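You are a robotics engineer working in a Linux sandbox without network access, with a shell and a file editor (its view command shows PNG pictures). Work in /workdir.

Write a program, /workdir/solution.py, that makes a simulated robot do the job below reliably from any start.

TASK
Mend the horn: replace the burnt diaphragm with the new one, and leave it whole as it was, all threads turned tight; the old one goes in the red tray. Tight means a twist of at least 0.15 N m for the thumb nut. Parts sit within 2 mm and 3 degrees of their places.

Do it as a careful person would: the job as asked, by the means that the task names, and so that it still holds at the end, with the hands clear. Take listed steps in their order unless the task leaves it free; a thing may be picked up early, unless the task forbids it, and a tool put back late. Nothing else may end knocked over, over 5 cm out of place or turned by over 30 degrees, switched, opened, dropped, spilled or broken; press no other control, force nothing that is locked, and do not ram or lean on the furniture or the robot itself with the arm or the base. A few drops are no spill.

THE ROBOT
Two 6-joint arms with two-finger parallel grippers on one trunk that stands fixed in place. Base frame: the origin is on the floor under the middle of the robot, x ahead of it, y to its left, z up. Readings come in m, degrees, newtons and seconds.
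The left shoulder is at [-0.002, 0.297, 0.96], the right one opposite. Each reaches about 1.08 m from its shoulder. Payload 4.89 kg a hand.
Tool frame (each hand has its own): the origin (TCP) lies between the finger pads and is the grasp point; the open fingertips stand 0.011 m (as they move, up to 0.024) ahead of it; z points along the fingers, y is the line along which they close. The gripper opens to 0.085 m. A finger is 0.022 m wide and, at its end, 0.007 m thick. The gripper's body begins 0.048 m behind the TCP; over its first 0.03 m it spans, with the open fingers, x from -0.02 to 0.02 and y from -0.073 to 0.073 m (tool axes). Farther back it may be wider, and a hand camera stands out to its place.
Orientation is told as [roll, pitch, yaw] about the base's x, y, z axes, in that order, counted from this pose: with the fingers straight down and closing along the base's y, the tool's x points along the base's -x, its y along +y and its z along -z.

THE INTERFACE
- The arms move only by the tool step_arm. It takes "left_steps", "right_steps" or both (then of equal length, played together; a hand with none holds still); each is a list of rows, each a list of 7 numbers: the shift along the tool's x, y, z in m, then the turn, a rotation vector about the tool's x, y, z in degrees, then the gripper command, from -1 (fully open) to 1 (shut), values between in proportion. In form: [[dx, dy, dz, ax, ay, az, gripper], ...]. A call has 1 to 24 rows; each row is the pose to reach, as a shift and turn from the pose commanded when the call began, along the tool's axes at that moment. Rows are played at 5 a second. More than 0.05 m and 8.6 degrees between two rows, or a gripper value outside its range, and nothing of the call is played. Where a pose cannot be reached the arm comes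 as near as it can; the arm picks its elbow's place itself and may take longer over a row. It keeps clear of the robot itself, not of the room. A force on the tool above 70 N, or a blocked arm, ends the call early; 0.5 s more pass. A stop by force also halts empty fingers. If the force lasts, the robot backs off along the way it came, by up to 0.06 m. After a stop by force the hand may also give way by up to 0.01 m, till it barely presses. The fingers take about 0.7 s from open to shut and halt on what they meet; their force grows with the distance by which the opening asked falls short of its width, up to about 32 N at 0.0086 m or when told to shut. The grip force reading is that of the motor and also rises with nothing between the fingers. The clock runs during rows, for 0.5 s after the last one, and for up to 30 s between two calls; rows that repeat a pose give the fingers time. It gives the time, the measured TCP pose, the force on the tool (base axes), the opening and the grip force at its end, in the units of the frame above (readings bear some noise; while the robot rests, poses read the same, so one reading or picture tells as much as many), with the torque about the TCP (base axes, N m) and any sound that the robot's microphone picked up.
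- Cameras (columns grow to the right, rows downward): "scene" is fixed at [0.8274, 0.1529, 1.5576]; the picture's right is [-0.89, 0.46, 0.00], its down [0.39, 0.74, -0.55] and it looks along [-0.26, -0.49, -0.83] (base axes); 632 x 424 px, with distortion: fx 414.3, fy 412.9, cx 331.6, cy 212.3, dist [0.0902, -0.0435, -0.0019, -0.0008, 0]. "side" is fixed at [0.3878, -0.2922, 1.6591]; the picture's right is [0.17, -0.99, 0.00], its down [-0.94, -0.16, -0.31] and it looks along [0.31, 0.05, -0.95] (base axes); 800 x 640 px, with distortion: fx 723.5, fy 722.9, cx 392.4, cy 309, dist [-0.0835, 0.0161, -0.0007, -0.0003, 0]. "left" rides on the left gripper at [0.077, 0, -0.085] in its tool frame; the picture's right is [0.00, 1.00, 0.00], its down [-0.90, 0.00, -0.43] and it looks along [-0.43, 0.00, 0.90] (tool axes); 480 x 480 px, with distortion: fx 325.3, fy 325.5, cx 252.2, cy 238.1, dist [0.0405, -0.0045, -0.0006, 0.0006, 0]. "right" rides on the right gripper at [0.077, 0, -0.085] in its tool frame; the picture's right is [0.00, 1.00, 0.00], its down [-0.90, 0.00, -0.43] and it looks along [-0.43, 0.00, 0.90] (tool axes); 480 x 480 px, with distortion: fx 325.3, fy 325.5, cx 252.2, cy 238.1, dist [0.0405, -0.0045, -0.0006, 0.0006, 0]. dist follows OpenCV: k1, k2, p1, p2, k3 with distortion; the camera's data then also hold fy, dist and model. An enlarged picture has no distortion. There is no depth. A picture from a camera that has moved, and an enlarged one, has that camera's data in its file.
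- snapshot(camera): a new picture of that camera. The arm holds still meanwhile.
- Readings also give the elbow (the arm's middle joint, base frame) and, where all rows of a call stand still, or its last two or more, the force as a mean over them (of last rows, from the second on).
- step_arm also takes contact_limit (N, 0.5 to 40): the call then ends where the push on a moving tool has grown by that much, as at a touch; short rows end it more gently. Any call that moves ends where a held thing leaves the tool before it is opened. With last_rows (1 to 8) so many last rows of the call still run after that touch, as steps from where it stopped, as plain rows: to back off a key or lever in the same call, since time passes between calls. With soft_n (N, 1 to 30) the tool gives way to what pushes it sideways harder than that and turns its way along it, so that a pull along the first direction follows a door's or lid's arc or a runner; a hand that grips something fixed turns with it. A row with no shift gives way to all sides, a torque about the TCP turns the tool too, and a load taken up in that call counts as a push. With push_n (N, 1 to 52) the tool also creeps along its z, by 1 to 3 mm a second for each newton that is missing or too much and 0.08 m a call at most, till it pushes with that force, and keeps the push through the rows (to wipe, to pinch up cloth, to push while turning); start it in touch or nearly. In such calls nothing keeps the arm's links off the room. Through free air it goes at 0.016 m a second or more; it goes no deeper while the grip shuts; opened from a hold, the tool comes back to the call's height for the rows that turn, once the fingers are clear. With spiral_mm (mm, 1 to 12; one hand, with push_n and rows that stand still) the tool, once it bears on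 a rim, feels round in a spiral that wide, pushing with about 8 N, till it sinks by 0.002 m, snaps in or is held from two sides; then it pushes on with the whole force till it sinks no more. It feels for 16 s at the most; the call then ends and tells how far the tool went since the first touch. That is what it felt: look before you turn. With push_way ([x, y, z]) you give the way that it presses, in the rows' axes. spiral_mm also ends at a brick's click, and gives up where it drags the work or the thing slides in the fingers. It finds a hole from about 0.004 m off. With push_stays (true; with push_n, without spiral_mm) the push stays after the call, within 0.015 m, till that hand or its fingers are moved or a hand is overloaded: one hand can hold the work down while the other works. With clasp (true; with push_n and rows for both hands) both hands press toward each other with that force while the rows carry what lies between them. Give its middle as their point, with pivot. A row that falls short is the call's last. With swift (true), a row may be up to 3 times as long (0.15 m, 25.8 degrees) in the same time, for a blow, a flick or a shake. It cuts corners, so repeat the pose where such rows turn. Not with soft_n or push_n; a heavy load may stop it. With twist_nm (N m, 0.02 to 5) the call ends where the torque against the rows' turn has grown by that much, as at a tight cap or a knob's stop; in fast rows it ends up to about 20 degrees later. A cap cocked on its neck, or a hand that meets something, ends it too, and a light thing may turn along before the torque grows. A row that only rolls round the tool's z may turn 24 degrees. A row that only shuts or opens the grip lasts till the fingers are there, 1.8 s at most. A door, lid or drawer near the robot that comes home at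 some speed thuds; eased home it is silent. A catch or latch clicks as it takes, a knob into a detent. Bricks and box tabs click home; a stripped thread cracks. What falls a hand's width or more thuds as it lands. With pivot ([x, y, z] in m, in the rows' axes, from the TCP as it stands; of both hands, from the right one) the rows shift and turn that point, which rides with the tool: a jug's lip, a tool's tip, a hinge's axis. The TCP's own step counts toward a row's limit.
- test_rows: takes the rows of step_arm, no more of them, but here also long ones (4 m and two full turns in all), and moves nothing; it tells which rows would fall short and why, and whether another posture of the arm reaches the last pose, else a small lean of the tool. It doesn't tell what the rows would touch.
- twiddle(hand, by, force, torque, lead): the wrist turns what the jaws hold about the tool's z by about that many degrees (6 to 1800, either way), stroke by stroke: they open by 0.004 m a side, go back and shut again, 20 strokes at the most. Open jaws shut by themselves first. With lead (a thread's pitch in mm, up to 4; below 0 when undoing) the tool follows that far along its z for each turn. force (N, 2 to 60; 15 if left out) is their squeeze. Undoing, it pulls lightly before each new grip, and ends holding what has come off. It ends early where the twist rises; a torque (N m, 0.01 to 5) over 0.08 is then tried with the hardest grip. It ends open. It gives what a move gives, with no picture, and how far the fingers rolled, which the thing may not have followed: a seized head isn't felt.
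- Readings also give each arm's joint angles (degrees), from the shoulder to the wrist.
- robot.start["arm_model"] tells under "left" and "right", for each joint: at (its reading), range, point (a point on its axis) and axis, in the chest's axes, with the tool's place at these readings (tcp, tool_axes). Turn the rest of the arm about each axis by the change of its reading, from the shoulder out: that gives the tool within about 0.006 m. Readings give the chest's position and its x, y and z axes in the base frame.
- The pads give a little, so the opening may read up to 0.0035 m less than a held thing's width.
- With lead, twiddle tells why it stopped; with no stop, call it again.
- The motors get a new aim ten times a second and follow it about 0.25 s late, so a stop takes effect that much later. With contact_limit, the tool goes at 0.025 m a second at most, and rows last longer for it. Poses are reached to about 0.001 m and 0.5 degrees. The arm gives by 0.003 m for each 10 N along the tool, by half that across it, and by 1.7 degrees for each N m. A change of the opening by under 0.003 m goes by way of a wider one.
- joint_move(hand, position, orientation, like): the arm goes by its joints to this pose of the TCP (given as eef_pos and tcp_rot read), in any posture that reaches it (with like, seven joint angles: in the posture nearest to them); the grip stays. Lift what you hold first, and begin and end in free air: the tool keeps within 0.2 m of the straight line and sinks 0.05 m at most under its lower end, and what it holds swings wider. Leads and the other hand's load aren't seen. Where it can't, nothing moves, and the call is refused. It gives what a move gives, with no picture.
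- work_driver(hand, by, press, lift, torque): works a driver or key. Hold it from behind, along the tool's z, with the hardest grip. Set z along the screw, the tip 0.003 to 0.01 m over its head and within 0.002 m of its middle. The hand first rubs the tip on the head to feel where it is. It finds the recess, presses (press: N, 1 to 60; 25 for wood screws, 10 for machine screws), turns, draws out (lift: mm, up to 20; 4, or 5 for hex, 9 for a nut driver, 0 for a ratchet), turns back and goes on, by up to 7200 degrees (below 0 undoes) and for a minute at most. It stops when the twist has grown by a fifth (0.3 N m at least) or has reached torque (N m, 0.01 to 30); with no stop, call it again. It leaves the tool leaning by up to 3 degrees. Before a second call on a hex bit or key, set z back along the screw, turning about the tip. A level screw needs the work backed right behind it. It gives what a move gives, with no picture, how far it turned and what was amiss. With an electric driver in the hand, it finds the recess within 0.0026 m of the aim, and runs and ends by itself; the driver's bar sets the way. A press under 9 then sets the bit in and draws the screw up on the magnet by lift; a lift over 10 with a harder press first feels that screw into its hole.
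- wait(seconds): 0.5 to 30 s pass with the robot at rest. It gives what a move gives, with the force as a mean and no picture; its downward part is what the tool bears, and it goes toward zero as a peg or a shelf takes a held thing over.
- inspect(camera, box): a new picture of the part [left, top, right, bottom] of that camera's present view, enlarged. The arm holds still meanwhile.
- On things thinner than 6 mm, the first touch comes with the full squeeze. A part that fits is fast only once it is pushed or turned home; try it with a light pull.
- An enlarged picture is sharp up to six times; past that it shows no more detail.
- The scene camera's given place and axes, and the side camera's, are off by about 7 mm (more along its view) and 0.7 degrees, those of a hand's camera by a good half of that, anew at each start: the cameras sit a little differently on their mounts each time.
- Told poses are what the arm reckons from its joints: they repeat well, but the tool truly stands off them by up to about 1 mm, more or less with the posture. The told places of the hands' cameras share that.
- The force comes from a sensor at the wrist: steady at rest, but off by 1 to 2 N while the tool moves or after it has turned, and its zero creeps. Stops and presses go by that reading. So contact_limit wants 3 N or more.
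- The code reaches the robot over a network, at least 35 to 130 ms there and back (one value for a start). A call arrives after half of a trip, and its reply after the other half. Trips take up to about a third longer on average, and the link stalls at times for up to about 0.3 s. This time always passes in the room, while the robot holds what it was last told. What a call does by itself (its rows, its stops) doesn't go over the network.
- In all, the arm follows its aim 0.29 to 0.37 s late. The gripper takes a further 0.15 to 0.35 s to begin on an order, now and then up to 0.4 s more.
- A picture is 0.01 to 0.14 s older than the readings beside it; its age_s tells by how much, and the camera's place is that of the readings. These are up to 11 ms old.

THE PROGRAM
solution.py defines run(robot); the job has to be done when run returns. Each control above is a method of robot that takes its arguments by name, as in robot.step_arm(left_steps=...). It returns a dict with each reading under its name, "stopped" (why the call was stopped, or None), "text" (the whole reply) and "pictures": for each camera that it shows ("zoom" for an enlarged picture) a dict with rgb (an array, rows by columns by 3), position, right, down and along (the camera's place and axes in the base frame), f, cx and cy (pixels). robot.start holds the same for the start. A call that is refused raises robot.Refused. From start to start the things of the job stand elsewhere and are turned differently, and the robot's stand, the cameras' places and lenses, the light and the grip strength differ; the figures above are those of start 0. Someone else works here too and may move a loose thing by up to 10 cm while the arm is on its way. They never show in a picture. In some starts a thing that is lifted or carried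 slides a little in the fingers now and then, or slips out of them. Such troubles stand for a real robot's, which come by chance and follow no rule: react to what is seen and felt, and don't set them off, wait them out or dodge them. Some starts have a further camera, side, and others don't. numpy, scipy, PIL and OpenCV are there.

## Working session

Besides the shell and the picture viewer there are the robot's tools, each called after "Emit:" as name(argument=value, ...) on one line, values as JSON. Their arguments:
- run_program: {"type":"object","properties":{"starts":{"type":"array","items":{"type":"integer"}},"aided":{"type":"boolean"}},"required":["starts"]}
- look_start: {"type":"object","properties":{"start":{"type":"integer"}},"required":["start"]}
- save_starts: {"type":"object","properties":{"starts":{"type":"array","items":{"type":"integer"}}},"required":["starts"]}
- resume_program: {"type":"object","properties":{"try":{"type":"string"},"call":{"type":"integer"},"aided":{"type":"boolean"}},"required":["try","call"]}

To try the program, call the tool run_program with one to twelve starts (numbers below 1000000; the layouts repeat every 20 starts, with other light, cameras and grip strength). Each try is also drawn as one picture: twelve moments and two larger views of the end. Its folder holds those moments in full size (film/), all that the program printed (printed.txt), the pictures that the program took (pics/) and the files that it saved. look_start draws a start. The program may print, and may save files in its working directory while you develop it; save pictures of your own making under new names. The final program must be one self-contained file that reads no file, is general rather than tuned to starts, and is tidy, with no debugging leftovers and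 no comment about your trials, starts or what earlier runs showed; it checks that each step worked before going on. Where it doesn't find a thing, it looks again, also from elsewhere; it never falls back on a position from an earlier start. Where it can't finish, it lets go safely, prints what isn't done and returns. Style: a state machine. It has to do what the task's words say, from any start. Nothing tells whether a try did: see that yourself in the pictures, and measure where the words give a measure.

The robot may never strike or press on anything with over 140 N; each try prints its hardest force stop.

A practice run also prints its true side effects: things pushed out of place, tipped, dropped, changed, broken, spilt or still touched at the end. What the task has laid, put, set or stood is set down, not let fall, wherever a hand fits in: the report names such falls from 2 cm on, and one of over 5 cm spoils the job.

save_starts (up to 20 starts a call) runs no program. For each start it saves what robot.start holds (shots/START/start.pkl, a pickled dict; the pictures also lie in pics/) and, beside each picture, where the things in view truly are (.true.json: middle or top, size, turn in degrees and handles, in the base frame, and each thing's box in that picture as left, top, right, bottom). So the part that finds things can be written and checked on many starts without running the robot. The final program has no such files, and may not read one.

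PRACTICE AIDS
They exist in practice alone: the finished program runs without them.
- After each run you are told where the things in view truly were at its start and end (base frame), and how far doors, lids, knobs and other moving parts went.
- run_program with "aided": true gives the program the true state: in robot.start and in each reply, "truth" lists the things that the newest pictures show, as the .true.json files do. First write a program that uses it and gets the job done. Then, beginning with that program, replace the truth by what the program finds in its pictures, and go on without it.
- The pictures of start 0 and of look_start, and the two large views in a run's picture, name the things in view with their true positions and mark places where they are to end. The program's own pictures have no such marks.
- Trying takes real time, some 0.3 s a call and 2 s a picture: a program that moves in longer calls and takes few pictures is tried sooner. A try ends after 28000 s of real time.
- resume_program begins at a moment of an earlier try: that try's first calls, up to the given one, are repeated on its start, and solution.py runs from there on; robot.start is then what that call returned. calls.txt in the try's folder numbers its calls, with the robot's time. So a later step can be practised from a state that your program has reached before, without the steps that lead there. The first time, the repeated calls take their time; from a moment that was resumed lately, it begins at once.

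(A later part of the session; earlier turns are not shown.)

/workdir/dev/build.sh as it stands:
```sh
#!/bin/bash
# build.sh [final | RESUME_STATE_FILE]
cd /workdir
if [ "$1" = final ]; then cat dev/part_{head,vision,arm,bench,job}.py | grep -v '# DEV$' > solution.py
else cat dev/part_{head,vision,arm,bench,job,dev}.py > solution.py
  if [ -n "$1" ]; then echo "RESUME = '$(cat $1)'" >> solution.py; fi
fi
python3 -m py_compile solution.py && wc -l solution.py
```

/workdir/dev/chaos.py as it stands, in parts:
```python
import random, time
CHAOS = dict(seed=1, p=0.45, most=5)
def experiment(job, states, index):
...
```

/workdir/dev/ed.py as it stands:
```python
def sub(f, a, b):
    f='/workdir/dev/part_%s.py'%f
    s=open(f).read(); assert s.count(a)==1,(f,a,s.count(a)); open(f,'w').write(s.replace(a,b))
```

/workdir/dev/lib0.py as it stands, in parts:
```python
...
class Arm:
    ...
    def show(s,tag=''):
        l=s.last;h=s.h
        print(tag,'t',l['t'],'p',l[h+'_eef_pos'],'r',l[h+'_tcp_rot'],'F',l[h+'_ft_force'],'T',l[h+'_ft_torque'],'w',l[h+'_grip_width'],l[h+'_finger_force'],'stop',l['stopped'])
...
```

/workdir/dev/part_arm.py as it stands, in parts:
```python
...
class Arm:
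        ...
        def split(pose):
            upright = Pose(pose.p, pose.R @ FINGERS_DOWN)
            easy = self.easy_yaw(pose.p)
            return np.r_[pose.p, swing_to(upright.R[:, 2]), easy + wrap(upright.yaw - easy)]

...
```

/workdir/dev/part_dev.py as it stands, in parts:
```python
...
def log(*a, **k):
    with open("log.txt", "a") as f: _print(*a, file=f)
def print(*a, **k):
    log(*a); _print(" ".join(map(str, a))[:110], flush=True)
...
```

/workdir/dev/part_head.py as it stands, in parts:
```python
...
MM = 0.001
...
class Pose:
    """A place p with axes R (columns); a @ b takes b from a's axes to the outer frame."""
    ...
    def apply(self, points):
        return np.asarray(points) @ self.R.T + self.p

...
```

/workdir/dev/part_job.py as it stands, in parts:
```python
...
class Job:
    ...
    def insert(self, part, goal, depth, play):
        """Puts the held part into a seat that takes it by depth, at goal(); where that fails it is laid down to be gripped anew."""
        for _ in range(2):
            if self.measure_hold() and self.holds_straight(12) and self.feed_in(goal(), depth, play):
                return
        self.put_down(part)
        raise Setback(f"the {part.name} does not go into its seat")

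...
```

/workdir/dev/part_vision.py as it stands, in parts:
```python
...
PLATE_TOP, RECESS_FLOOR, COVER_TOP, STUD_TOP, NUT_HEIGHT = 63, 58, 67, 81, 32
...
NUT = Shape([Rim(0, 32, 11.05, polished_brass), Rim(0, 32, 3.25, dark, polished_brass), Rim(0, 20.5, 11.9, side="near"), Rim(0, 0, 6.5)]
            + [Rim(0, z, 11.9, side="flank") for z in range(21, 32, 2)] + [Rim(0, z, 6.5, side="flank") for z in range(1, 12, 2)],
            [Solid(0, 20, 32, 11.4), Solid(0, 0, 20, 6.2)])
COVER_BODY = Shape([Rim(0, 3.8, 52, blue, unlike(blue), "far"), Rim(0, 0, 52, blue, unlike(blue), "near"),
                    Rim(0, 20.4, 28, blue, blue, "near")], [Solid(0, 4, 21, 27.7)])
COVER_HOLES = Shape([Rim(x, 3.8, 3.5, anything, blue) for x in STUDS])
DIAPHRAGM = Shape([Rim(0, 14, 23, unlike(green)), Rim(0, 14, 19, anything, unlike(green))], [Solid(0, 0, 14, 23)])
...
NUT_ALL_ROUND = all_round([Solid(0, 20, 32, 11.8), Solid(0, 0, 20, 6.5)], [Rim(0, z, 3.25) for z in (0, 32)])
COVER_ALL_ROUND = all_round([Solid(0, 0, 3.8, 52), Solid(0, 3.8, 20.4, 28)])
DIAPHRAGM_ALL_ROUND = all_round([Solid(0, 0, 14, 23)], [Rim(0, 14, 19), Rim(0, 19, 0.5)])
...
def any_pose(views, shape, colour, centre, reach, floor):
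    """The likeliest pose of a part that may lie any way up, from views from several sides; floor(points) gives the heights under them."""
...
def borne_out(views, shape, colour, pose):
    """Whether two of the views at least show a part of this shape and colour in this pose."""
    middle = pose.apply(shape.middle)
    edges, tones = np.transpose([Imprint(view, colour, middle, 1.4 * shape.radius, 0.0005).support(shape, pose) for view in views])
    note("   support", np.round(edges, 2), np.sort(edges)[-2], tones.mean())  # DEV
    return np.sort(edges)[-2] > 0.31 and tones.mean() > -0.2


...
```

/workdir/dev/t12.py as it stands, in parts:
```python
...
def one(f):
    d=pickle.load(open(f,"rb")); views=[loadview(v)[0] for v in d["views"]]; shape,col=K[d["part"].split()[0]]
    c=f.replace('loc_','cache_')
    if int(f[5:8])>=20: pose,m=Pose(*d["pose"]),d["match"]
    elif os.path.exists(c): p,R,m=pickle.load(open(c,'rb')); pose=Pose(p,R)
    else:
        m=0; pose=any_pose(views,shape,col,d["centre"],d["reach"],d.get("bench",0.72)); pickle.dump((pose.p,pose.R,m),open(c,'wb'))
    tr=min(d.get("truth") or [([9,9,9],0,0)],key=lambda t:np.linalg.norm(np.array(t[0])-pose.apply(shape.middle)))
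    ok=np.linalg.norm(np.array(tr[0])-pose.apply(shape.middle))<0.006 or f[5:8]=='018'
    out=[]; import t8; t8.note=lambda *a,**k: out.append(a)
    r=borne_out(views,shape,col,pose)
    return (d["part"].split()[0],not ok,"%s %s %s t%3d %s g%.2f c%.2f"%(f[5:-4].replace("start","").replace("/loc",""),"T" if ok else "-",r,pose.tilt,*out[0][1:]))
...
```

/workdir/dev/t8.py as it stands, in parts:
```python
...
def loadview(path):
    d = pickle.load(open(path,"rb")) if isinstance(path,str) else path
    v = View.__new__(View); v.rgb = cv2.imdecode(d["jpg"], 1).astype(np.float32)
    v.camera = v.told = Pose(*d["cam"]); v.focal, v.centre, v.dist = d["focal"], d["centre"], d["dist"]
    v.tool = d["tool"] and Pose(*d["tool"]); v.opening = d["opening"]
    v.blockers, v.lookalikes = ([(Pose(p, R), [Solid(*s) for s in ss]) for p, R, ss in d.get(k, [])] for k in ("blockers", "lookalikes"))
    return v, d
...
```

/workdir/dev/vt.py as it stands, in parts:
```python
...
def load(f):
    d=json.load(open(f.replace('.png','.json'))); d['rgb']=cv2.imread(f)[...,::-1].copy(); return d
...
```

```bash
cd /workdir; cat > dev/t14.py <<'E'
# any_pose now vs. as it was in the run, against truth
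import sys,os; sys.path.insert(0,'dev')
from t8 import *
import t8; t8.note=lambda *a,**k: None
from multiprocessing import Pool
cv2.setNumThreads(1)
K={"thumb":(NUT_ALL_ROUND,polished_brass),"back":(COVER_ALL_ROUND,blue),"burnt":(DIAPHRAGM_ALL_ROUND,burnt),"new":(DIAPHRAGM_ALL_ROUND,steel)}
def one(f):
    d=pickle.load(open(f,"rb"))
    if not d.get("truth") or "horn" not in d: return None
    views=[loadview(v)[0] for v in d["views"]]; shape,col=K[d["part"].split()[0]]
    def floor(points):
        r=np.linalg.norm((points-d["horn"][0])[:,:2],axis=1)/MM
        return d["bench"]+np.select([r<26,r<48],[RECESS_FLOOR,PLATE_TOP],0)*MM
    t=time.process_time()
    new=any_pose(views,shape,col,d["centre"],d["reach"],floor); old=Pose(*d["pose"]); t=time.process_time()-t
    out=[]
    for pose in (old,new):
        tr=min(d["truth"],key=lambda t:np.linalg.norm(np.array(t[0])-pose.apply(shape.middle)))
        out.append((np.linalg.norm(np.array(tr[0])-pose.apply(shape.middle))/MM,pose.tilt,tr[1],bool(borne_out(views,shape,col,pose))))
    return f,d["part"].split()[0],out,t
with Pool(2) as p:
    for r in p.imap(one,sorted(glob.glob(sys.argv[1]))):
        if r:
            f,n,(a,b),t=r
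            bad=lambda x: x[3] and (x[0]>5 or abs(x[1]-x[2])>12) or (not x[3] and x[0]<5)
            if bad(a) or bad(b) or len(sys.argv)>2: print(f[5:-4],n,"old %.0f t%.0f/%s %s"%a,"| new %.0f t%.0f/%s %s"%b,"%.1fs"%t,"BAD" if bad(b) else "",flush=True)
E
time python3 dev/t14.py 'runs/02[2-5]*/loc_*.pkl'
```

```text
022_start21/loc_001 thumb old 5 t5/0 False | new 5 t5/0 False 6.5s BAD
025_start63/loc_021 back old 19 t168/11 True | new 4 t9/11 True 5.5s 
025_start63/loc_022 back old 19 t168/11 True | new 2 t9/11 True 5.9s 
025_start63/loc_023 back old 19 t169/11 True | new 2 t9/11 True 6.4s 
025_start63/loc_024 back old 19 t169/11 True | new 2 t9/11 True 6.1s 
025_start63/loc_025 back old 18 t170/11 True | new 2 t9/11 True 6.2s 
025_start63/loc_026 back old 19 t170/11 True | new 4 t9/11 True 5.7s 
025_start63/loc_027 back old 19 t169/11 True | new 4 t9/11 True 5.9s 
025_start64/loc_015 back old 3 t61/62 False | new 3 t61/62 False 5.8s BAD
025_start64/loc_017 back old 2 t62/62 False | new 2 t62/62 False 6.1s BAD
025_start64/loc_019 back old 2 t62/62 False | new 2 t62/62 False 6.0s BAD
025_start64/loc_021 back old 2 t61/62 False | new 2 t61/62 False 5.9s BAD
025_start64/loc_023 back old 3 t61/62 False | new 3 t61/62 False 6.2s BAD
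025_start64/loc_024 back old 2 t61/62 False | new 2 t61/62 False 6.7s BAD
025_start64/loc_027 back old 2 t61/62 False | new 2 t61/62 False 6.4s BAD
025_start64/loc_029 back old 4 t61/62 False | new 4 t61/62 False 8.0s BAD
025_start64/loc_031 back old 2 t61/62 False | new 2 t61/62 False 6.5s BAD
025_start64/loc_033 back old 4 t61/62 False | new 4 t61/62 False 6.7s BAD
025_start64/loc_034 back old 1 t61/62 False | new 1 t61/62 False 6.2s BAD
real	5m2.443s
user	9m36.580s
sys	0m21.797s
```

```bash
cd /workdir; for d in runs/02[0-5]*; do grep -B1 "LOCATE back" $d/log.txt 2>/dev/null | grep -v '^--' | paste - - | sed 's/  */ /g; s/match 0.00//; s/LOCATE back cover//' | cut -c1-190 | sed "s|^|${d:5} |" ; done | grep -v "_start63.*tilt 1[67]" | head -70
```

```text
025_start60  LOST back cover at (687.7 -217.7 879.5|0.2 0.1 y-73.2) 0.00 	  at [ 688. -218. 804.] 0.06 -> middle [ 688.2 -218.2 792.4] tilt 0 dir 0  #8 TRUE [([0.688, -0.218, 0.794], 0, -73.0)]
025_start61  LOST back cover at (820.4 -178.1 880.2|-0.1 -0.2 y50.2) 0.00 	  at [ 806. -137. 740.] 0.03 -> middle [ 808.8 -136.9 729.1] tilt 1 dir -97  #23 TRUE [([0.807, -0.137, 0.731], 0, -149.0)]
025_start63  LOST back cover at (687.3 54.0 781.9|-0.0 0.1 y27.8) 0.00 	  at [686. 51. 740.] 0.03 -> middle [685.2 52.2 729.9] tilt 1 dir -97  #11 TRUE [([0.687, 0.055, 0.731], 0, 27.0)]
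025_start64  LOST back cover at (518.3 392.7 880.2|0.1 -0.3 y-8.3) 0.00 	  at [518. 393. 805.] 0.06 -> middle [516.9 392.7 793.6] tilt 0 dir 0  #10 TRUE [([0.517, 0.393, 0.794], 0, -8.0)]
025_start64  LOST back cover at (517.1 393.3 880.4|-0.3 -0.1 y6.6) 0.00 	  at [518. 393. 805.] 0.06 -> middle [515.9 404.3 803.2] tilt 13 dir 127  #12 TRUE [([0.516, 0.405, 0.804], 13, 6.0)]
025_start64  LOST back cover at (534.3 523.1 893.1|-3.9 -2.5 y14.1) 0.00 	  at [524. 450. 740.] 0.03 -> middle [520.1 461. 770.3] tilt 61 dir 88  #14 TRUE [([0.52, 0.462, 0.77], 62, 22.0)]
025_start64  support [0.38 0.23 0.32] 0.3187773 0.7704007 	  at [518. 393. 805.] 0.06 -> middle [518. 460.6 771.4] tilt 61 dir 89  #15 TRUE [([0.52, 0.462, 0.77], 62, 22.0)]
025_start64  support [0.33 0.23 0.24] 0.24057367 0.75733757 	  at [524. 454. 740.] 0.03 -> middle [520.2 460.9 770.3] tilt 61 dir 88  #16 TRUE [([0.52, 0.462, 0.77], 62, 22.0)]
025_start64 == 8 set the cover aside t=428.2 calls=187	  at [518. 393. 805.] 0.06 -> middle [520. 460.1 769.4] tilt 62 dir 87  #17 TRUE [([0.52, 0.462, 0.77], 62, 22.0)]
025_start64  support [0.37 0.23 0.25] 0.2491646 0.76521605 	  at [524. 454. 740.] 0.03 -> middle [520.2 460.8 770.3] tilt 61 dir 88  #18 TRUE [([0.52, 0.462, 0.77], 62, 22.0)]
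025_start64  support [0.31 0.23 0.35] 0.31405243 0.76608396 	  at [518. 393. 805.] 0.06 -> middle [520. 461.1 768.4] tilt 62 dir 87  #19 TRUE [([0.52, 0.462, 0.77], 62, 22.0)]
025_start64  support [0.38 0.23 0.23] 0.23296995 0.767313 	  at [524. 454. 740.] 0.03 -> middle [519.8 460.7 770.3] tilt 61 dir 88  #20 TRUE [([0.52, 0.462, 0.77], 62, 22.0)]
025_start64 == 8 set the cover aside t=496.9 calls=217	  at [518. 393. 805.] 0.06 -> middle [519.5 460.6 771.4] tilt 61 dir 89  #21 TRUE [([0.52, 0.462, 0.77], 62, 22.0)]
025_start64  support [0.35 0.23 0.26] 0.26199433 0.7579804 	  at [523. 454. 740.] 0.03 -> middle [520. 460.6 770.3] tilt 61 dir 88  #22 TRUE [([0.52, 0.462, 0.77], 62, 22.0)]
025_start64  support [0.31 0.23 0.35] 0.31468198 0.76527375 	  at [518. 393. 805.] 0.06 -> middle [518. 460.6 771.4] tilt 61 dir 89  #23 TRUE [([0.52, 0.462, 0.77], 62, 22.0)]
025_start64  support [0.36 0.23 0.25] 0.24807484 0.75865006 	  at [524. 454. 740.] 0.03 -> middle [520.3 460.5 770.3] tilt 61 dir 88  #24 TRUE [([0.52, 0.462, 0.77], 62, 22.0)]
025_start64  support [0.31 0.23 0.35] 0.30898538 0.76417947 	  at [593. 393. 740.] 0.05 -> middle [532.1 449.4 710.4] tilt 135 dir 65  #25 TRUE [([0.52, 0.462, 0.77], 62, 22.0)]
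025_start64  support [0.01 0.01 0.16] 0.010580766 0.29049268 	  at [541. 465. 740.] 0.05 -> middle [520.5 460.8 770.3] tilt 61 dir 88  #26 TRUE [([0.52, 0.462, 0.77], 62, 22.0)]
025_start64 == 8 set the cover aside t=585.9 calls=259	  at [518. 393. 805.] 0.06 -> middle [518.5 460.6 771.4] tilt 61 dir 89  #27 TRUE [([0.52, 0.462, 0.77], 62, 22.0)]
025_start64  support [0.35 0.23 0.25] 0.25426352 0.75628996 	  at [524. 454. 740.] 0.03 -> middle [520.1 460.7 770.3] tilt 61 dir 88  #28 TRUE [([0.52, 0.462, 0.77], 62, 22.0)]
025_start64  support [0.32 0.23 0.36] 0.31506217 0.7670606 	  at [518. 393. 805.] 0.06 -> middle [518. 460.1 772.4] tilt 61 dir 89  #29 TRUE [([0.52, 0.462, 0.77], 62, 22.0)]
025_start64  support [0.33 0.23 0.23] 0.23350407 0.7496767 	  at [524. 454. 740.] 0.03 -> middle [519.8 460.6 770.3] tilt 61 dir 88  #30 TRUE [([0.52, 0.462, 0.77], 62, 22.0)]
025_start64 == 8 set the cover aside t=646.5 calls=289	  at [518. 393. 805.] 0.06 -> middle [519.5 460.6 771.4] tilt 61 dir 89  #31 TRUE [([0.52, 0.462, 0.77], 62, 22.0)]
025_start64  support [0.33 0.24 0.26] 0.25578073 0.7575102 	  at [525. 456. 740.] 0.03 -> middle [520.1 460.5 770.3] tilt 61 dir 88  #32 TRUE [([0.52, 0.462, 0.77], 62, 22.0)]
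025_start64  support [0.31 0.22 0.34] 0.31473643 0.76455474 	  at [518. 393. 805.] 0.06 -> middle [518. 460.1 772.4] tilt 61 dir 89  #33 TRUE [([0.52, 0.462, 0.77], 62, 22.0)]
025_start64  support [0.35 0.23 0.25] 0.24890456 0.7570215 	  at [524. 455. 740.] 0.03 -> middle [519.8 461. 770.3] tilt 61 dir 88  #34 TRUE [([0.52, 0.462, 0.77], 62, 22.0)]
025_start64  support [0.31 0.23 0.35] 0.30683097 0.76649684 	  at [593. 393. 740.] 0.05 -> middle [532.1 449.4 710.4] tilt 135 dir 65  #35 TRUE [([0.52, 0.462, 0.77], 62, 22.0)]
025_start64  support [0.01 0.01 0.15] 0.010559795 0.29031602 	  at [541. 465. 740.] 0.05 -> middle [520. 460.3 771.3] tilt 61 dir 88  #36 TRUE [([0.52, 0.462, 0.77], 62, 22.0)]
025_start66  LOST back cover at (559.7 -457.1 781.7|-0.1 0.0 y-18.8) 0.00 	  at [ 557. -460. 740.] 0.03 -> middle [ 558.4 -457.9 730. ] tilt 0 dir 0  #9 TRUE [([0.558, -0.459, 0.731], 0, 161.0)]
025_start66  LOST back cover at (643.4 -288.9 880.0|-0.0 0.1 y64.7) 0.00 	  at [ 664. -297. 805.] 0.06 -> middle [ 593.3 -328.9 762.5] tilt 116 dir -133  #26 TRUE [([0.562, -0.332, 0.737], 7, -75.0)]
025_start66  support [0.04 0.12 0.02] 0.039264377 0.3861184 	  at [ 572. -333. 740.] 0.03 -> middle [ 562.5 -331.6 735.7] tilt 6 dir -166  #27 TRUE [([0.562, -0.332, 0.737], 7, -75.0)]
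025_start68  LOST back cover at (718.1 -142.5 898.6|0.1 0.0 y6.1) 0.00 	  at [ 708. -186. 740.] 0.03 -> middle [ 709.6 -185.7 730.4] tilt 0 dir 0  #7 TRUE [([0.709, -0.185, 0.731], 0, -15.0)]
025_start68  LOST back cover at (707.5 -185.1 880.5|0.0 -0.4 y14.5) 0.00 	  at [ 708. -188. 740.] 0.03 -> middle [ 710.3 -185.8 729.4] tilt 0 dir 0  #9 TRUE [([0.709, -0.184, 0.731], 0, -15.0)]
```

```bash
cd /workdir; python3 - <<'E'
import glob,re,ast,numpy as np
import matplotlib; matplotlib.use('Agg')
E
python3 - <<'E'
import glob,re,ast,numpy as np
rows=[]
for f in sorted(glob.glob('runs/02[2-5]*/log.txt')):
    L=open(f).read().split('\n')
    for a,b in zip(L,L[1:]):
        if 'LOCATE' in a and 'support' in b:
            name=a.split()[1]; mid=np.array(re.search(r'middle \[(.*?)\]',a).group(1).split(),float)
            tr=ast.literal_eval(a.split('TRUE ')[1])
            ok='?' if not tr else 'T' if min(np.linalg.norm(np.array(t[0])*1000-mid) for t in tr)<6 else 'F'
            g,c=map(float,b.split(']')[1].split())
            rows.append((name,ok,round(g,2),round(c,2)))
for n in sorted({r[0] for r in rows}):
    for ok in 'TF?':
        print(n,ok,sorted({(r[2],r[3]) for r in rows if r[0]==n and r[1]==ok}))
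E
```

```text
back T [(0.23, 0.75), (0.23, 0.77), (0.24, 0.76), (0.25, 0.76), (0.25, 0.77), (0.26, 0.76), (0.31, 0.76), (0.31, 0.77), (0.32, 0.76), (0.32, 0.77), (0.33, 0.76), (0.45, 0.95), (0.46, 0.98), (0.48, 0.98), (0.48, 0.99), (0.49, 0.99), (0.5, 0.98), (0.51, 0.98), (0.53, 0.96)]
back F [(0.01, 0.29), (0.04, 0.39), (0.47, 0.99), (0.48, 0.99), (0.49, 0.99), (0.5, 0.99), (0.51, 0.99)]
back ? []
burnt T [(0.42, 0.91), (0.52, 0.95), (0.54, 0.91), (0.54, 0.93), (0.56, 0.93), (0.56, 0.94), (0.57, 0.94), (0.59, 0.87), (0.61, 0.77), (0.61, 0.88)]
burnt F []
burnt ? [(0.61, 0.58)]
new T [(0.65, 0.84), (0.66, 0.86), (0.67, 0.86), (0.69, 1.0), (0.71, 0.84)]
new F [(0.0, 0.0)]
new ? [(0.0, -0.0), (0.37, 0.24), (0.67, 0.82), (0.69, 0.83)]
thumb T [(0.02, -0.0), (0.4, 0.92), (0.44, 0.91), (0.46, 0.91), (0.46, 0.93), (0.47, 0.51), (0.48, 0.9), (0.48, 0.91), (0.48, 0.92), (0.49, 0.9), (0.5, 0.89), (0.51, 0.82), (0.51, 0.86), (0.51, 0.89), (0.51, 0.9), (0.52, 0.85), (0.52, 0.9), (0.53, 0.86), (0.54, 0.9), (0.55, 0.54), (0.55, 0.89), (0.55, 0.9), (0.56, 0.81), (0.58, 0.83)]
thumb F []
thumb ? [(0.45, 0.92)]Traceback (most recent call last):
  File "<stdin>", line 2, in <module>
ModuleNotFoundError: No module named 'matplotlib'
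```

```bash
cd /workdir; python3 - <<'E'
import sys; sys.path.insert(0,'dev')
from ed import sub
sub('vision','''def borne_out(views, shape, colour, pose):
    """Whether two of the views at least show a part of this shape and colour in this pose."""''','''def borne_out(views, shape, colour, pose, least_edges):
    """Whether two of the views at least show a part of this shape and colour in this pose."""''')
sub('vision','[-2] > 0.31 and','[-2] > least_edges and')
sub('job','borne_out(views, part.body, part.colour, pose):','borne_out(views, part.body, part.colour, pose, part.kind.edges):')
sub('bench','''# rock (degrees): how far it may lean when it is let go on its foot or head.
Kind = namedtuple("Kind", "outline holes body width waist depth room rock")
NUT_KIND = Kind(NUT, None, NUT_ALL_ROUND, 23.4, 26, 6.5, 55, 4)
COVER_KIND = Kind(COVER_BODY, COVER_HOLES, COVER_ALL_ROUND, 56, 12, 5, 82, 10)
DIAPHRAGM_KIND = Kind(DIAPHRAGM, None, DIAPHRAGM_ALL_ROUND, 46, 10, 3.2, 70, 40)
''','''# rock (degrees): how far it may lean when it is let go on its foot or head; edges: the least share of its body's rims that show.
Kind = namedtuple("Kind", "outline holes body width waist depth room rock edges")
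NUT_KIND = Kind(NUT, None, NUT_ALL_ROUND, 23.4, 26, 6.5, 55, 4, 0.31)
COVER_KIND = Kind(COVER_BODY, COVER_HOLES, COVER_ALL_ROUND, 56, 12, 5, 82, 10, 0.2)
DIAPHRAGM_KIND = Kind(DIAPHRAGM, None, DIAPHRAGM_ALL_ROUND, 46, 10, 3.2, 70, 40, 0.31)
''')
E
sed -i 's/bool(borne_out(views,shape,col,pose))/bool(borne_out(views,shape,col,pose,0.2 if shape is COVER_ALL_ROUND else 0.31))/' dev/t14.py
sed -i 's/r=borne_out(views,shape,col,pose)/r=borne_out(views,shape,col,pose,0.2 if shape is COVER_ALL_ROUND else 0.31)/' dev/t12.py
python3 dev/t12.py 'runs/02[01]*/loc_*.pkl' | grep back; ls runs/025_start63/state_* runs/025_start64/state_* | tr '\n' ' '; grep -n "==" runs/025_start63/log.txt | tail -9;  grep -n "==" runs/025_start64/log.txt | tail -9
```

```text
runs/025_start63/state_0021.txt runs/025_start63/state_0043.txt runs/025_start63/state_0056.txt runs/025_start63/state_0079.txt runs/025_start63/state_0082.txt runs/025_start63/state_0084.txt runs/025_start63/state_0106.txt runs/025_start63/state_0108.txt runs/025_start63/state_0118.txt runs/025_start63/state_0125.txt runs/025_start63/state_0131.txt runs/025_start63/state_0143.txt runs/025_start63/state_0150.txt runs/025_start63/state_0167.txt runs/025_start63/state_0188.txt runs/025_start63/state_0200.txt runs/025_start63/state_0209.txt runs/025_start63/state_0216.txt runs/025_start63/state_0223.txt runs/025_start63/state_0230.txt runs/025_start63/state_0237.txt runs/025_start63/state_0244.txt runs/025_start64/state_0021.txt runs/025_start64/state_0043.txt runs/025_start64/state_0056.txt runs/025_start64/state_0079.txt runs/025_start64/state_0082.txt runs/025_start64/state_0084.txt runs/025_start64/state_0101.txt runs/025_start64/state_0103.txt runs/025_start64/state_0112.txt runs/025_start64/state_0119.txt runs/025_start64/state_0121.txt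 runs/025_start64/state_0139.txt runs/025_start64/state_0161.txt runs/025_start64/state_0187.txt runs/025_start64/state_0217.txt runs/025_start64/state_0259.txt runs/025_start64/state_0289.txt 61:== 11 seat the new diaphragm t=370.0 calls=167
70:== 12 seat the cover t=403.2 calls=188
77:== 12 seat the cover t=426.5 calls=200
83:== 12 seat the cover t=438.6 calls=209
88:== 12 seat the cover t=455.3 calls=216
93:== 12 seat the cover t=472.6 calls=223
98:== 12 seat the cover t=490.2 calls=230
103:== 12 seat the cover t=505.9 calls=237
108:== 12 seat the cover t=521.5 calls=244
37:== 7 lift the cover t=282.7 calls=112
39:== 8 set the cover aside t=302.1 calls=119
43:== 8 set the cover aside t=306.6 calls=121
52:== 8 set the cover aside t=341.5 calls=139
62:== 8 set the cover aside t=383.6 calls=161
72:== 8 set the cover aside t=428.2 calls=187
83:== 8 set the cover aside t=496.9 calls=217
98:== 8 set the cover aside t=585.9 calls=259
109:== 8 set the cover aside t=646.5 calls=289
```

```bash
cd /workdir; dev/build.sh runs/025_start64/state_0161.txt
```

```text
1897 solution.py
```

Emit:
resume_program(try="025_start64", call=161, aided=true)

```text
start 64: the program ran to its end; ended at 1108 s after 395 calls; force stops 0; side effects: none; picture: runs/026_start64/film.png
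truly, at the start (base frame, m): horn driver middle [0.518, 0.393, 0.76], turned -8.0 degrees; new diaphragm middle [0.571, 0.633, 0.729], turned 100.0 degrees; back cover middle [0.518, 0.393, 0.794], turned -8.0 degrees; thumb nut middle [0.477, 0.399, 0.803], turned -8.0 degrees; thumb nut middle [0.56, 0.387, 0.803], turned -8.0 degrees; tray top [0.694, 0.205, 0.724], turned -55.0 degrees; electric cross screwdriver middle [0.25, 0.694, 0.879], turned 45.0 degrees; cross screwdriver middle [0.308, 0.754, 0.821], turned 45.0 degrees; way bar (green end pushed in: it drives in; red: o middle [0.253, 0.69, 0.828], slid to 0.005 (shut -0.005, open 0.005); electric cross screwdriver shaft middle [0.249, 0.694, 0.775], turned to 0.0 degrees (shut 0.0, open 360.0); tool block middle [0.279, 0.725, 0.755], turned 45.0 degrees; red tray middle [0.694, 0.205, 0.732], turned -55.0 degrees
truly, at the end (base frame, m): horn driver middle [0.518, 0.392, 0.76], turned -8.0 degrees; new diaphragm middle [0.517, 0.392, 0.787], turned 109.0 degrees; back cover middle [0.517, 0.392, 0.794], turned 172.0 degrees; thumb nut middle [0.476, 0.398, 0.803], turned 9.0 degrees; thumb nut middle [0.559, 0.386, 0.803], turned -33.0 degrees; burnt diaphragm middle [0.694, 0.205, 0.733], turned -9.0 degrees; tray top [0.695, 0.205, 0.724], turned -55.0 degrees; sanding disc middle [0.464, -0.662, 0.94], turned to 0.0 degrees (shut 0.0, open 360.0); rough maple brace middle [0.509, -0.41, 0.765], turned -127.0 degrees; red tray middle [0.695, 0.205, 0.732], turned -55.0 degrees; electric cross screwdriver middle [0.25, 0.694, 0.879], turned 45.0 degrees; disc sander middle [0.421, -0.742, 0.885], turned -135.0 degrees
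truly, parts that move: way bar (green end pushed in: it drives in; red: o slides from -5 (shut) to 5 (open) mm: 5 at the start, 5 to 5 on the way, 5 at the end; electric cross screwdriver shaft turns from 0 (shut) to 360 (open) degrees: 0 at the start, 0 to 0 on the way, 0 at the end; sanding disc turns from 0 (shut) to 360 (open) degrees: 0 at the start, 0 to 0 on the way, 0 at the end
While trying to set the cover aside: the back cover met something on its way down
While trying to start the second nut: stopped in row 11 (left hand): the held thing left the tool; the command
The horn is mended.
```

```bash
cd /workdir; head -50 runs/026_start64/log.txt | cut -c1-230
```

```text
== 8 set the cover aside t=383.6 calls=161
   LOST back cover at (534.6 523.3 893.1|-3.9 -2.5 y14.1) 0.00 
   LOCATE back cover at [524. 451. 740.] 0.03 -> middle [519.9 461.  770.3] tilt 61 dir 88 match 0.00 #1 TRUE [([0.52, 0.462, 0.77], 62, 22.0)]
   support [0.37 0.22 0.31] 0.31405157 0.7697013 
   LOCATE back cover at [518. 393. 805.] 0.06 -> middle [518.  460.1 772.4] tilt 61 dir 89 match 0.00 #2 TRUE [([0.52, 0.462, 0.77], 62, 22.0)]
   support [0.32 0.21 0.23] 0.22845043 0.751744 
   grip back cover (517.9 451.2 767.5|-61.3 0.9 y44.1) cost 163.89 (520.1 472.6 783.0|-47.8 9.1 y-65.0) in hand (-3.1 -0.0 26.4|0.0 -15.0 y-105.0) 56.00 
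   lay back cover cost 11.97 (453.8 577.8 746.6|-2.5 14.8 y9.5) -> (450.0 577.2 720.3|0.0 0.0 y114.5) 
   touch 5.10 xy off [-0.  -0.2] [0.6, 0.0, 0.0] 
While trying to set the cover aside: the back cover met something on its way down
   REPLY stopped in row 3 (left hand): the force on the tool changed by as much as was asked; the commanded pose now lies on the row's line, as far along as the tool got (453.8 577.6 751.7|-2.6 14.8 y9.4) 0.06 calls 193 
== 8 set the cover aside t=449.4 calls=193
   lay back cover cost 9.00 (693.8 365.6 746.6|-1.7 14.9 y6.6) -> (690.0 365.2 720.3|0.0 0.0 y111.6) 
   touch 3.30 xy off [0.3 0.5] [-0.5, 0.1, 0.4] 
   measure back cover (688.3 365.1 720.5|0.0 0.0 y109.5) 1.00 #3
== 9 lift the burnt diaphragm t=466.9 calls=204
   horn (518.1 393.2 720.0|-0.0 0.0 y-7.9) 0.98 0.90 #4
== 10 put the burnt diaphragm in the tray t=481.2 calls=212
   tray (694.0 205.8 720.3|0.0 0.0 y-55.1) 
   hold burnt diaphragm expected (0.0 -0.0 28.4|0.0 0.0 y0.0) tight (-0.3 -0.1 28.4|0.0 0.0 y-0.0) 0.93 free (-0.5 -0.2 28.6|0.1 -0.3 y0.0) 0.93 
       #5
   lay burnt diaphragm cost 0.00 (693.7 205.9 752.7|0.0 0.0 y-7.7) -> (694.0 205.8 724.3|-0.0 0.0 y-7.7) 
   touch -0.40 xy off [0.2 0.2] [-0.9, -0.3, 0.7] 
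   measure burnt diaphragm (694.0 206.0 724.1|0.0 0.0 y-7.9) 1.00 #6
   tray (693.9 205.8 720.3|0.0 0.0 y-55.1) 
   measure burnt diaphragm (693.7 205.7 724.0|0.0 0.0 y-7.9) 1.00 #7
== 11 seat the new diaphragm t=503.0 calls=229
   grip new diaphragm (569.6 632.0 720.3|0.0 0.0 y0.0) cost 0.59 (569.6 632.0 748.7|0.0 0.0 y30.0) in hand (0.0 0.0 28.4|0.0 0.0 y30.0) 46.00 
   measure new diaphragm (564.2 638.6 720.3|0.0 0.0 y0.0) 0.08 #8
   LOCATE new diaphragm at [497. 659. 740.] 0.03 -> middle [498.  659.2 730. ] tilt 2 dir 180 match 0.00 #9 TRUE [([0.498, 0.66, 0.729], 0, 101.0)]
   support [0.62 0.63 0.65] 0.62661463 0.8356657 
   grip new diaphragm (498.3 659.2 720.3|0.0 0.0 y0.0) cost 113.30 (503.1 659.2 748.1|0.0 15.0 y0.0) in hand (-2.6 0.0 28.1|0.0 -15.0 y0.0) 46.00 
   measure new diaphragm (498.0 660.1 720.1|0.0 0.0 y0.0) 1.00 #10
   grip new diaphragm (498.0 660.1 720.1|0.0 0.0 y0.0) cost 114.53 (502.7 659.1 747.9|3.2 14.7 y-12.3) in hand (-2.6 -0.0 28.1|0.0 -15.0 y-12.3) 46.00 
   lay new diaphragm cost 9.00 (558.2 555.5 748.1|-7.4 13.1 y29.5) -> (554.0 553.1 720.3|0.0 0.0 y41.8) 
   touch 0.00 xy off [-0.2  0.2] [-0.5, 0.0, 1.5] 
   measure new diaphragm (554.1 553.3 720.2|0.0 0.0 y41.7) 1.00 #11
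   grip new diaphragm (554.1 553.3 720.2|0.0 0.0 y41.7) cost 0.33 (554.1 553.3 748.6|0.0 0.0 y26.2) in hand (0.0 -0.0 28.4|0.0 0.0 y-15.6) 46.00 
   measure new diaphragm (553.9 553.3 720.0|0.0 0.0 y41.7) 0.99 #12
   grip new diaphragm (553.9 553.3 720.0|0.0 0.0 y41.7) cost 0.43 (553.9 553.3 748.4|0.0 0.0 y25.2) in hand (0.0 -0.0 28.4|0.0 0.0 y-16.5) 46.00 
   horn (518.1 393.1 720.0|-0.0 0.0 y-8.1) 1.00 0.73 #13
   hold new diaphragm expected (0.0 -0.0 28.4|0.0 0.0 y-16.5) tight (-0.1 0.4 28.7|0.0 0.0 y-16.5) 0.93 free (-0.1 0.3 28.8|0.0 0.1 y-16.5) 0.94 
       #14
   touch -0.50 xy off [0.3 0.3] [-0.8, 0.0, -0.1] 
   measure new diaphragm (518.0 392.8 778.1|-0.0 0.0 y-8.1) 1.00 #15
== 12 seat the cover t=595.7 calls=285
   grip back cover (688.3 365.1 720.5|0.0 0.0 y109.5) cost 4.71 (688.3 365.1 747.3|0.0 0.0 y-40.5) in hand (0.0 0.0 26.8|0.0 0.0 y-150.0) 56.00 
   measure back cover (688.3 365.2 720.2|-0.0 -0.0 y109.6) 0.97 #16
   grip back cover (688.3 365.2 720.2|-0.0 -0.0 y109.6) cost 4.71 (688.3 365.2 747.0|-0.0 -0.0 y-40.4) in hand (0.0 -0.0 26.8|0.0 0.0 y-150.0) 56.00 
   horn (518.3 392.9 720.0|-0.0 0.0 y-8.0) 1.00 0.98 #17
```

```bash
cd /workdir; dev/build.sh runs/025_start63/state_0200.txt
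```

```text
1897 solution.py
```

Emit:
resume_program(try="025_start63", call=200, aided=true)

```text
start 63: the program ran to its end; ended at 745 s after 170 calls; force stops 0; side effects: none; picture: runs/027_start63/film.png
truly, at the start (base frame, m): horn driver middle [0.719, -0.129, 0.76], turned -77.0 degrees; new diaphragm middle [0.806, 0.022, 0.729], turned 49.0 degrees; back cover middle [0.719, -0.129, 0.794], turned -77.0 degrees; thumb nut middle [0.71, -0.088, 0.803], turned -77.0 degrees; thumb nut middle [0.729, -0.17, 0.803], turned -77.0 degrees; tray top [0.705, -0.427, 0.724], turned -75.0 degrees; electric cross screwdriver middle [0.717, 0.264, 0.879], turned 0.0 degrees; way bar (green end pushed in: it drives in; red: o middle [0.717, 0.259, 0.828], slid to 0.005 (shut -0.005, open 0.005); electric cross screwdriver shaft middle [0.717, 0.265, 0.775], turned to 0.0 degrees (shut 0.0, open 360.0); cross screwdriver middle [0.801, 0.265, 0.821], turned 0.0 degrees; woofer screw middle [0.575, 0.359, 0.742], turned -90.0 degrees; tool block middle [0.76, 0.265, 0.755], turned 0.0 degrees; woofer screw middle [0.575, 0.393, 0.742], turned -90.0 degrees; dome tweeter middle [0.658, 0.362, 0.734], turned -90.0 degrees; red tray middle [0.705, -0.427, 0.732], turned -75.0 degrees; screw block middle [0.575, 0.41, 0.73], turned -90.0 degrees
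truly, at the end (base frame, m): horn driver middle [0.719, -0.129, 0.76], turned -76.0 degrees; new diaphragm middle [0.719, -0.129, 0.787], turned -46.0 degrees; back cover middle [0.72, -0.128, 0.794], turned -76.0 degrees; thumb nut middle [0.709, -0.088, 0.803], turned 15.0 degrees; thumb nut middle [0.729, -0.17, 0.803], turned -97.0 degrees; burnt diaphragm middle [0.704, -0.429, 0.733], turned -21.0 degrees; tray top [0.705, -0.427, 0.724], turned -75.0 degrees; leaflet middle [1.021, -0.242, 0.853], turned -80.0 degrees; electric cross screwdriver middle [0.717, 0.264, 0.879], turned 0.0 degrees; red tray middle [0.705, -0.427, 0.732], turned -75.0 degrees; way bar (green end pushed in: it drives in; red: o middle [0.717, 0.259, 0.828], slid to 0.005 (shut -0.005, open 0.005); woofer screw middle [0.575, 0.393, 0.742], turned -90.0 degrees; woofer screw middle [0.575, 0.461, 0.742], turned -90.0 degrees; woofer screw middle [0.575, 0.359, 0.742], turned -90.0 degrees; cross screwdriver middle [0.801, 0.265, 0.821], turned 0.0 degrees
truly, parts that move: way bar (green end pushed in: it drives in; red: o slides from -5 (shut) to 5 (open) mm: 5 at the start, 5 to 5 on the way, 5 at the end; electric cross screwdriver shaft turns from 0 (shut) to 360 (open) degrees: 0 at the start, 0 to 0 on the way, 0 at the end
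The horn is mended.
```

```bash
cd /workdir; mkdir -p dev/old4; cp dev/part_*.py dev/old4/; sed -i 's/seed=1, p=0.45, most=5/seed=2, p=0.5, most=6/' dev/chaos.py; dev/build.sh; cat dev/chaos.py >> solution.py; python3 -m py_compile solution.py
```

```text
1896 solution.py
```

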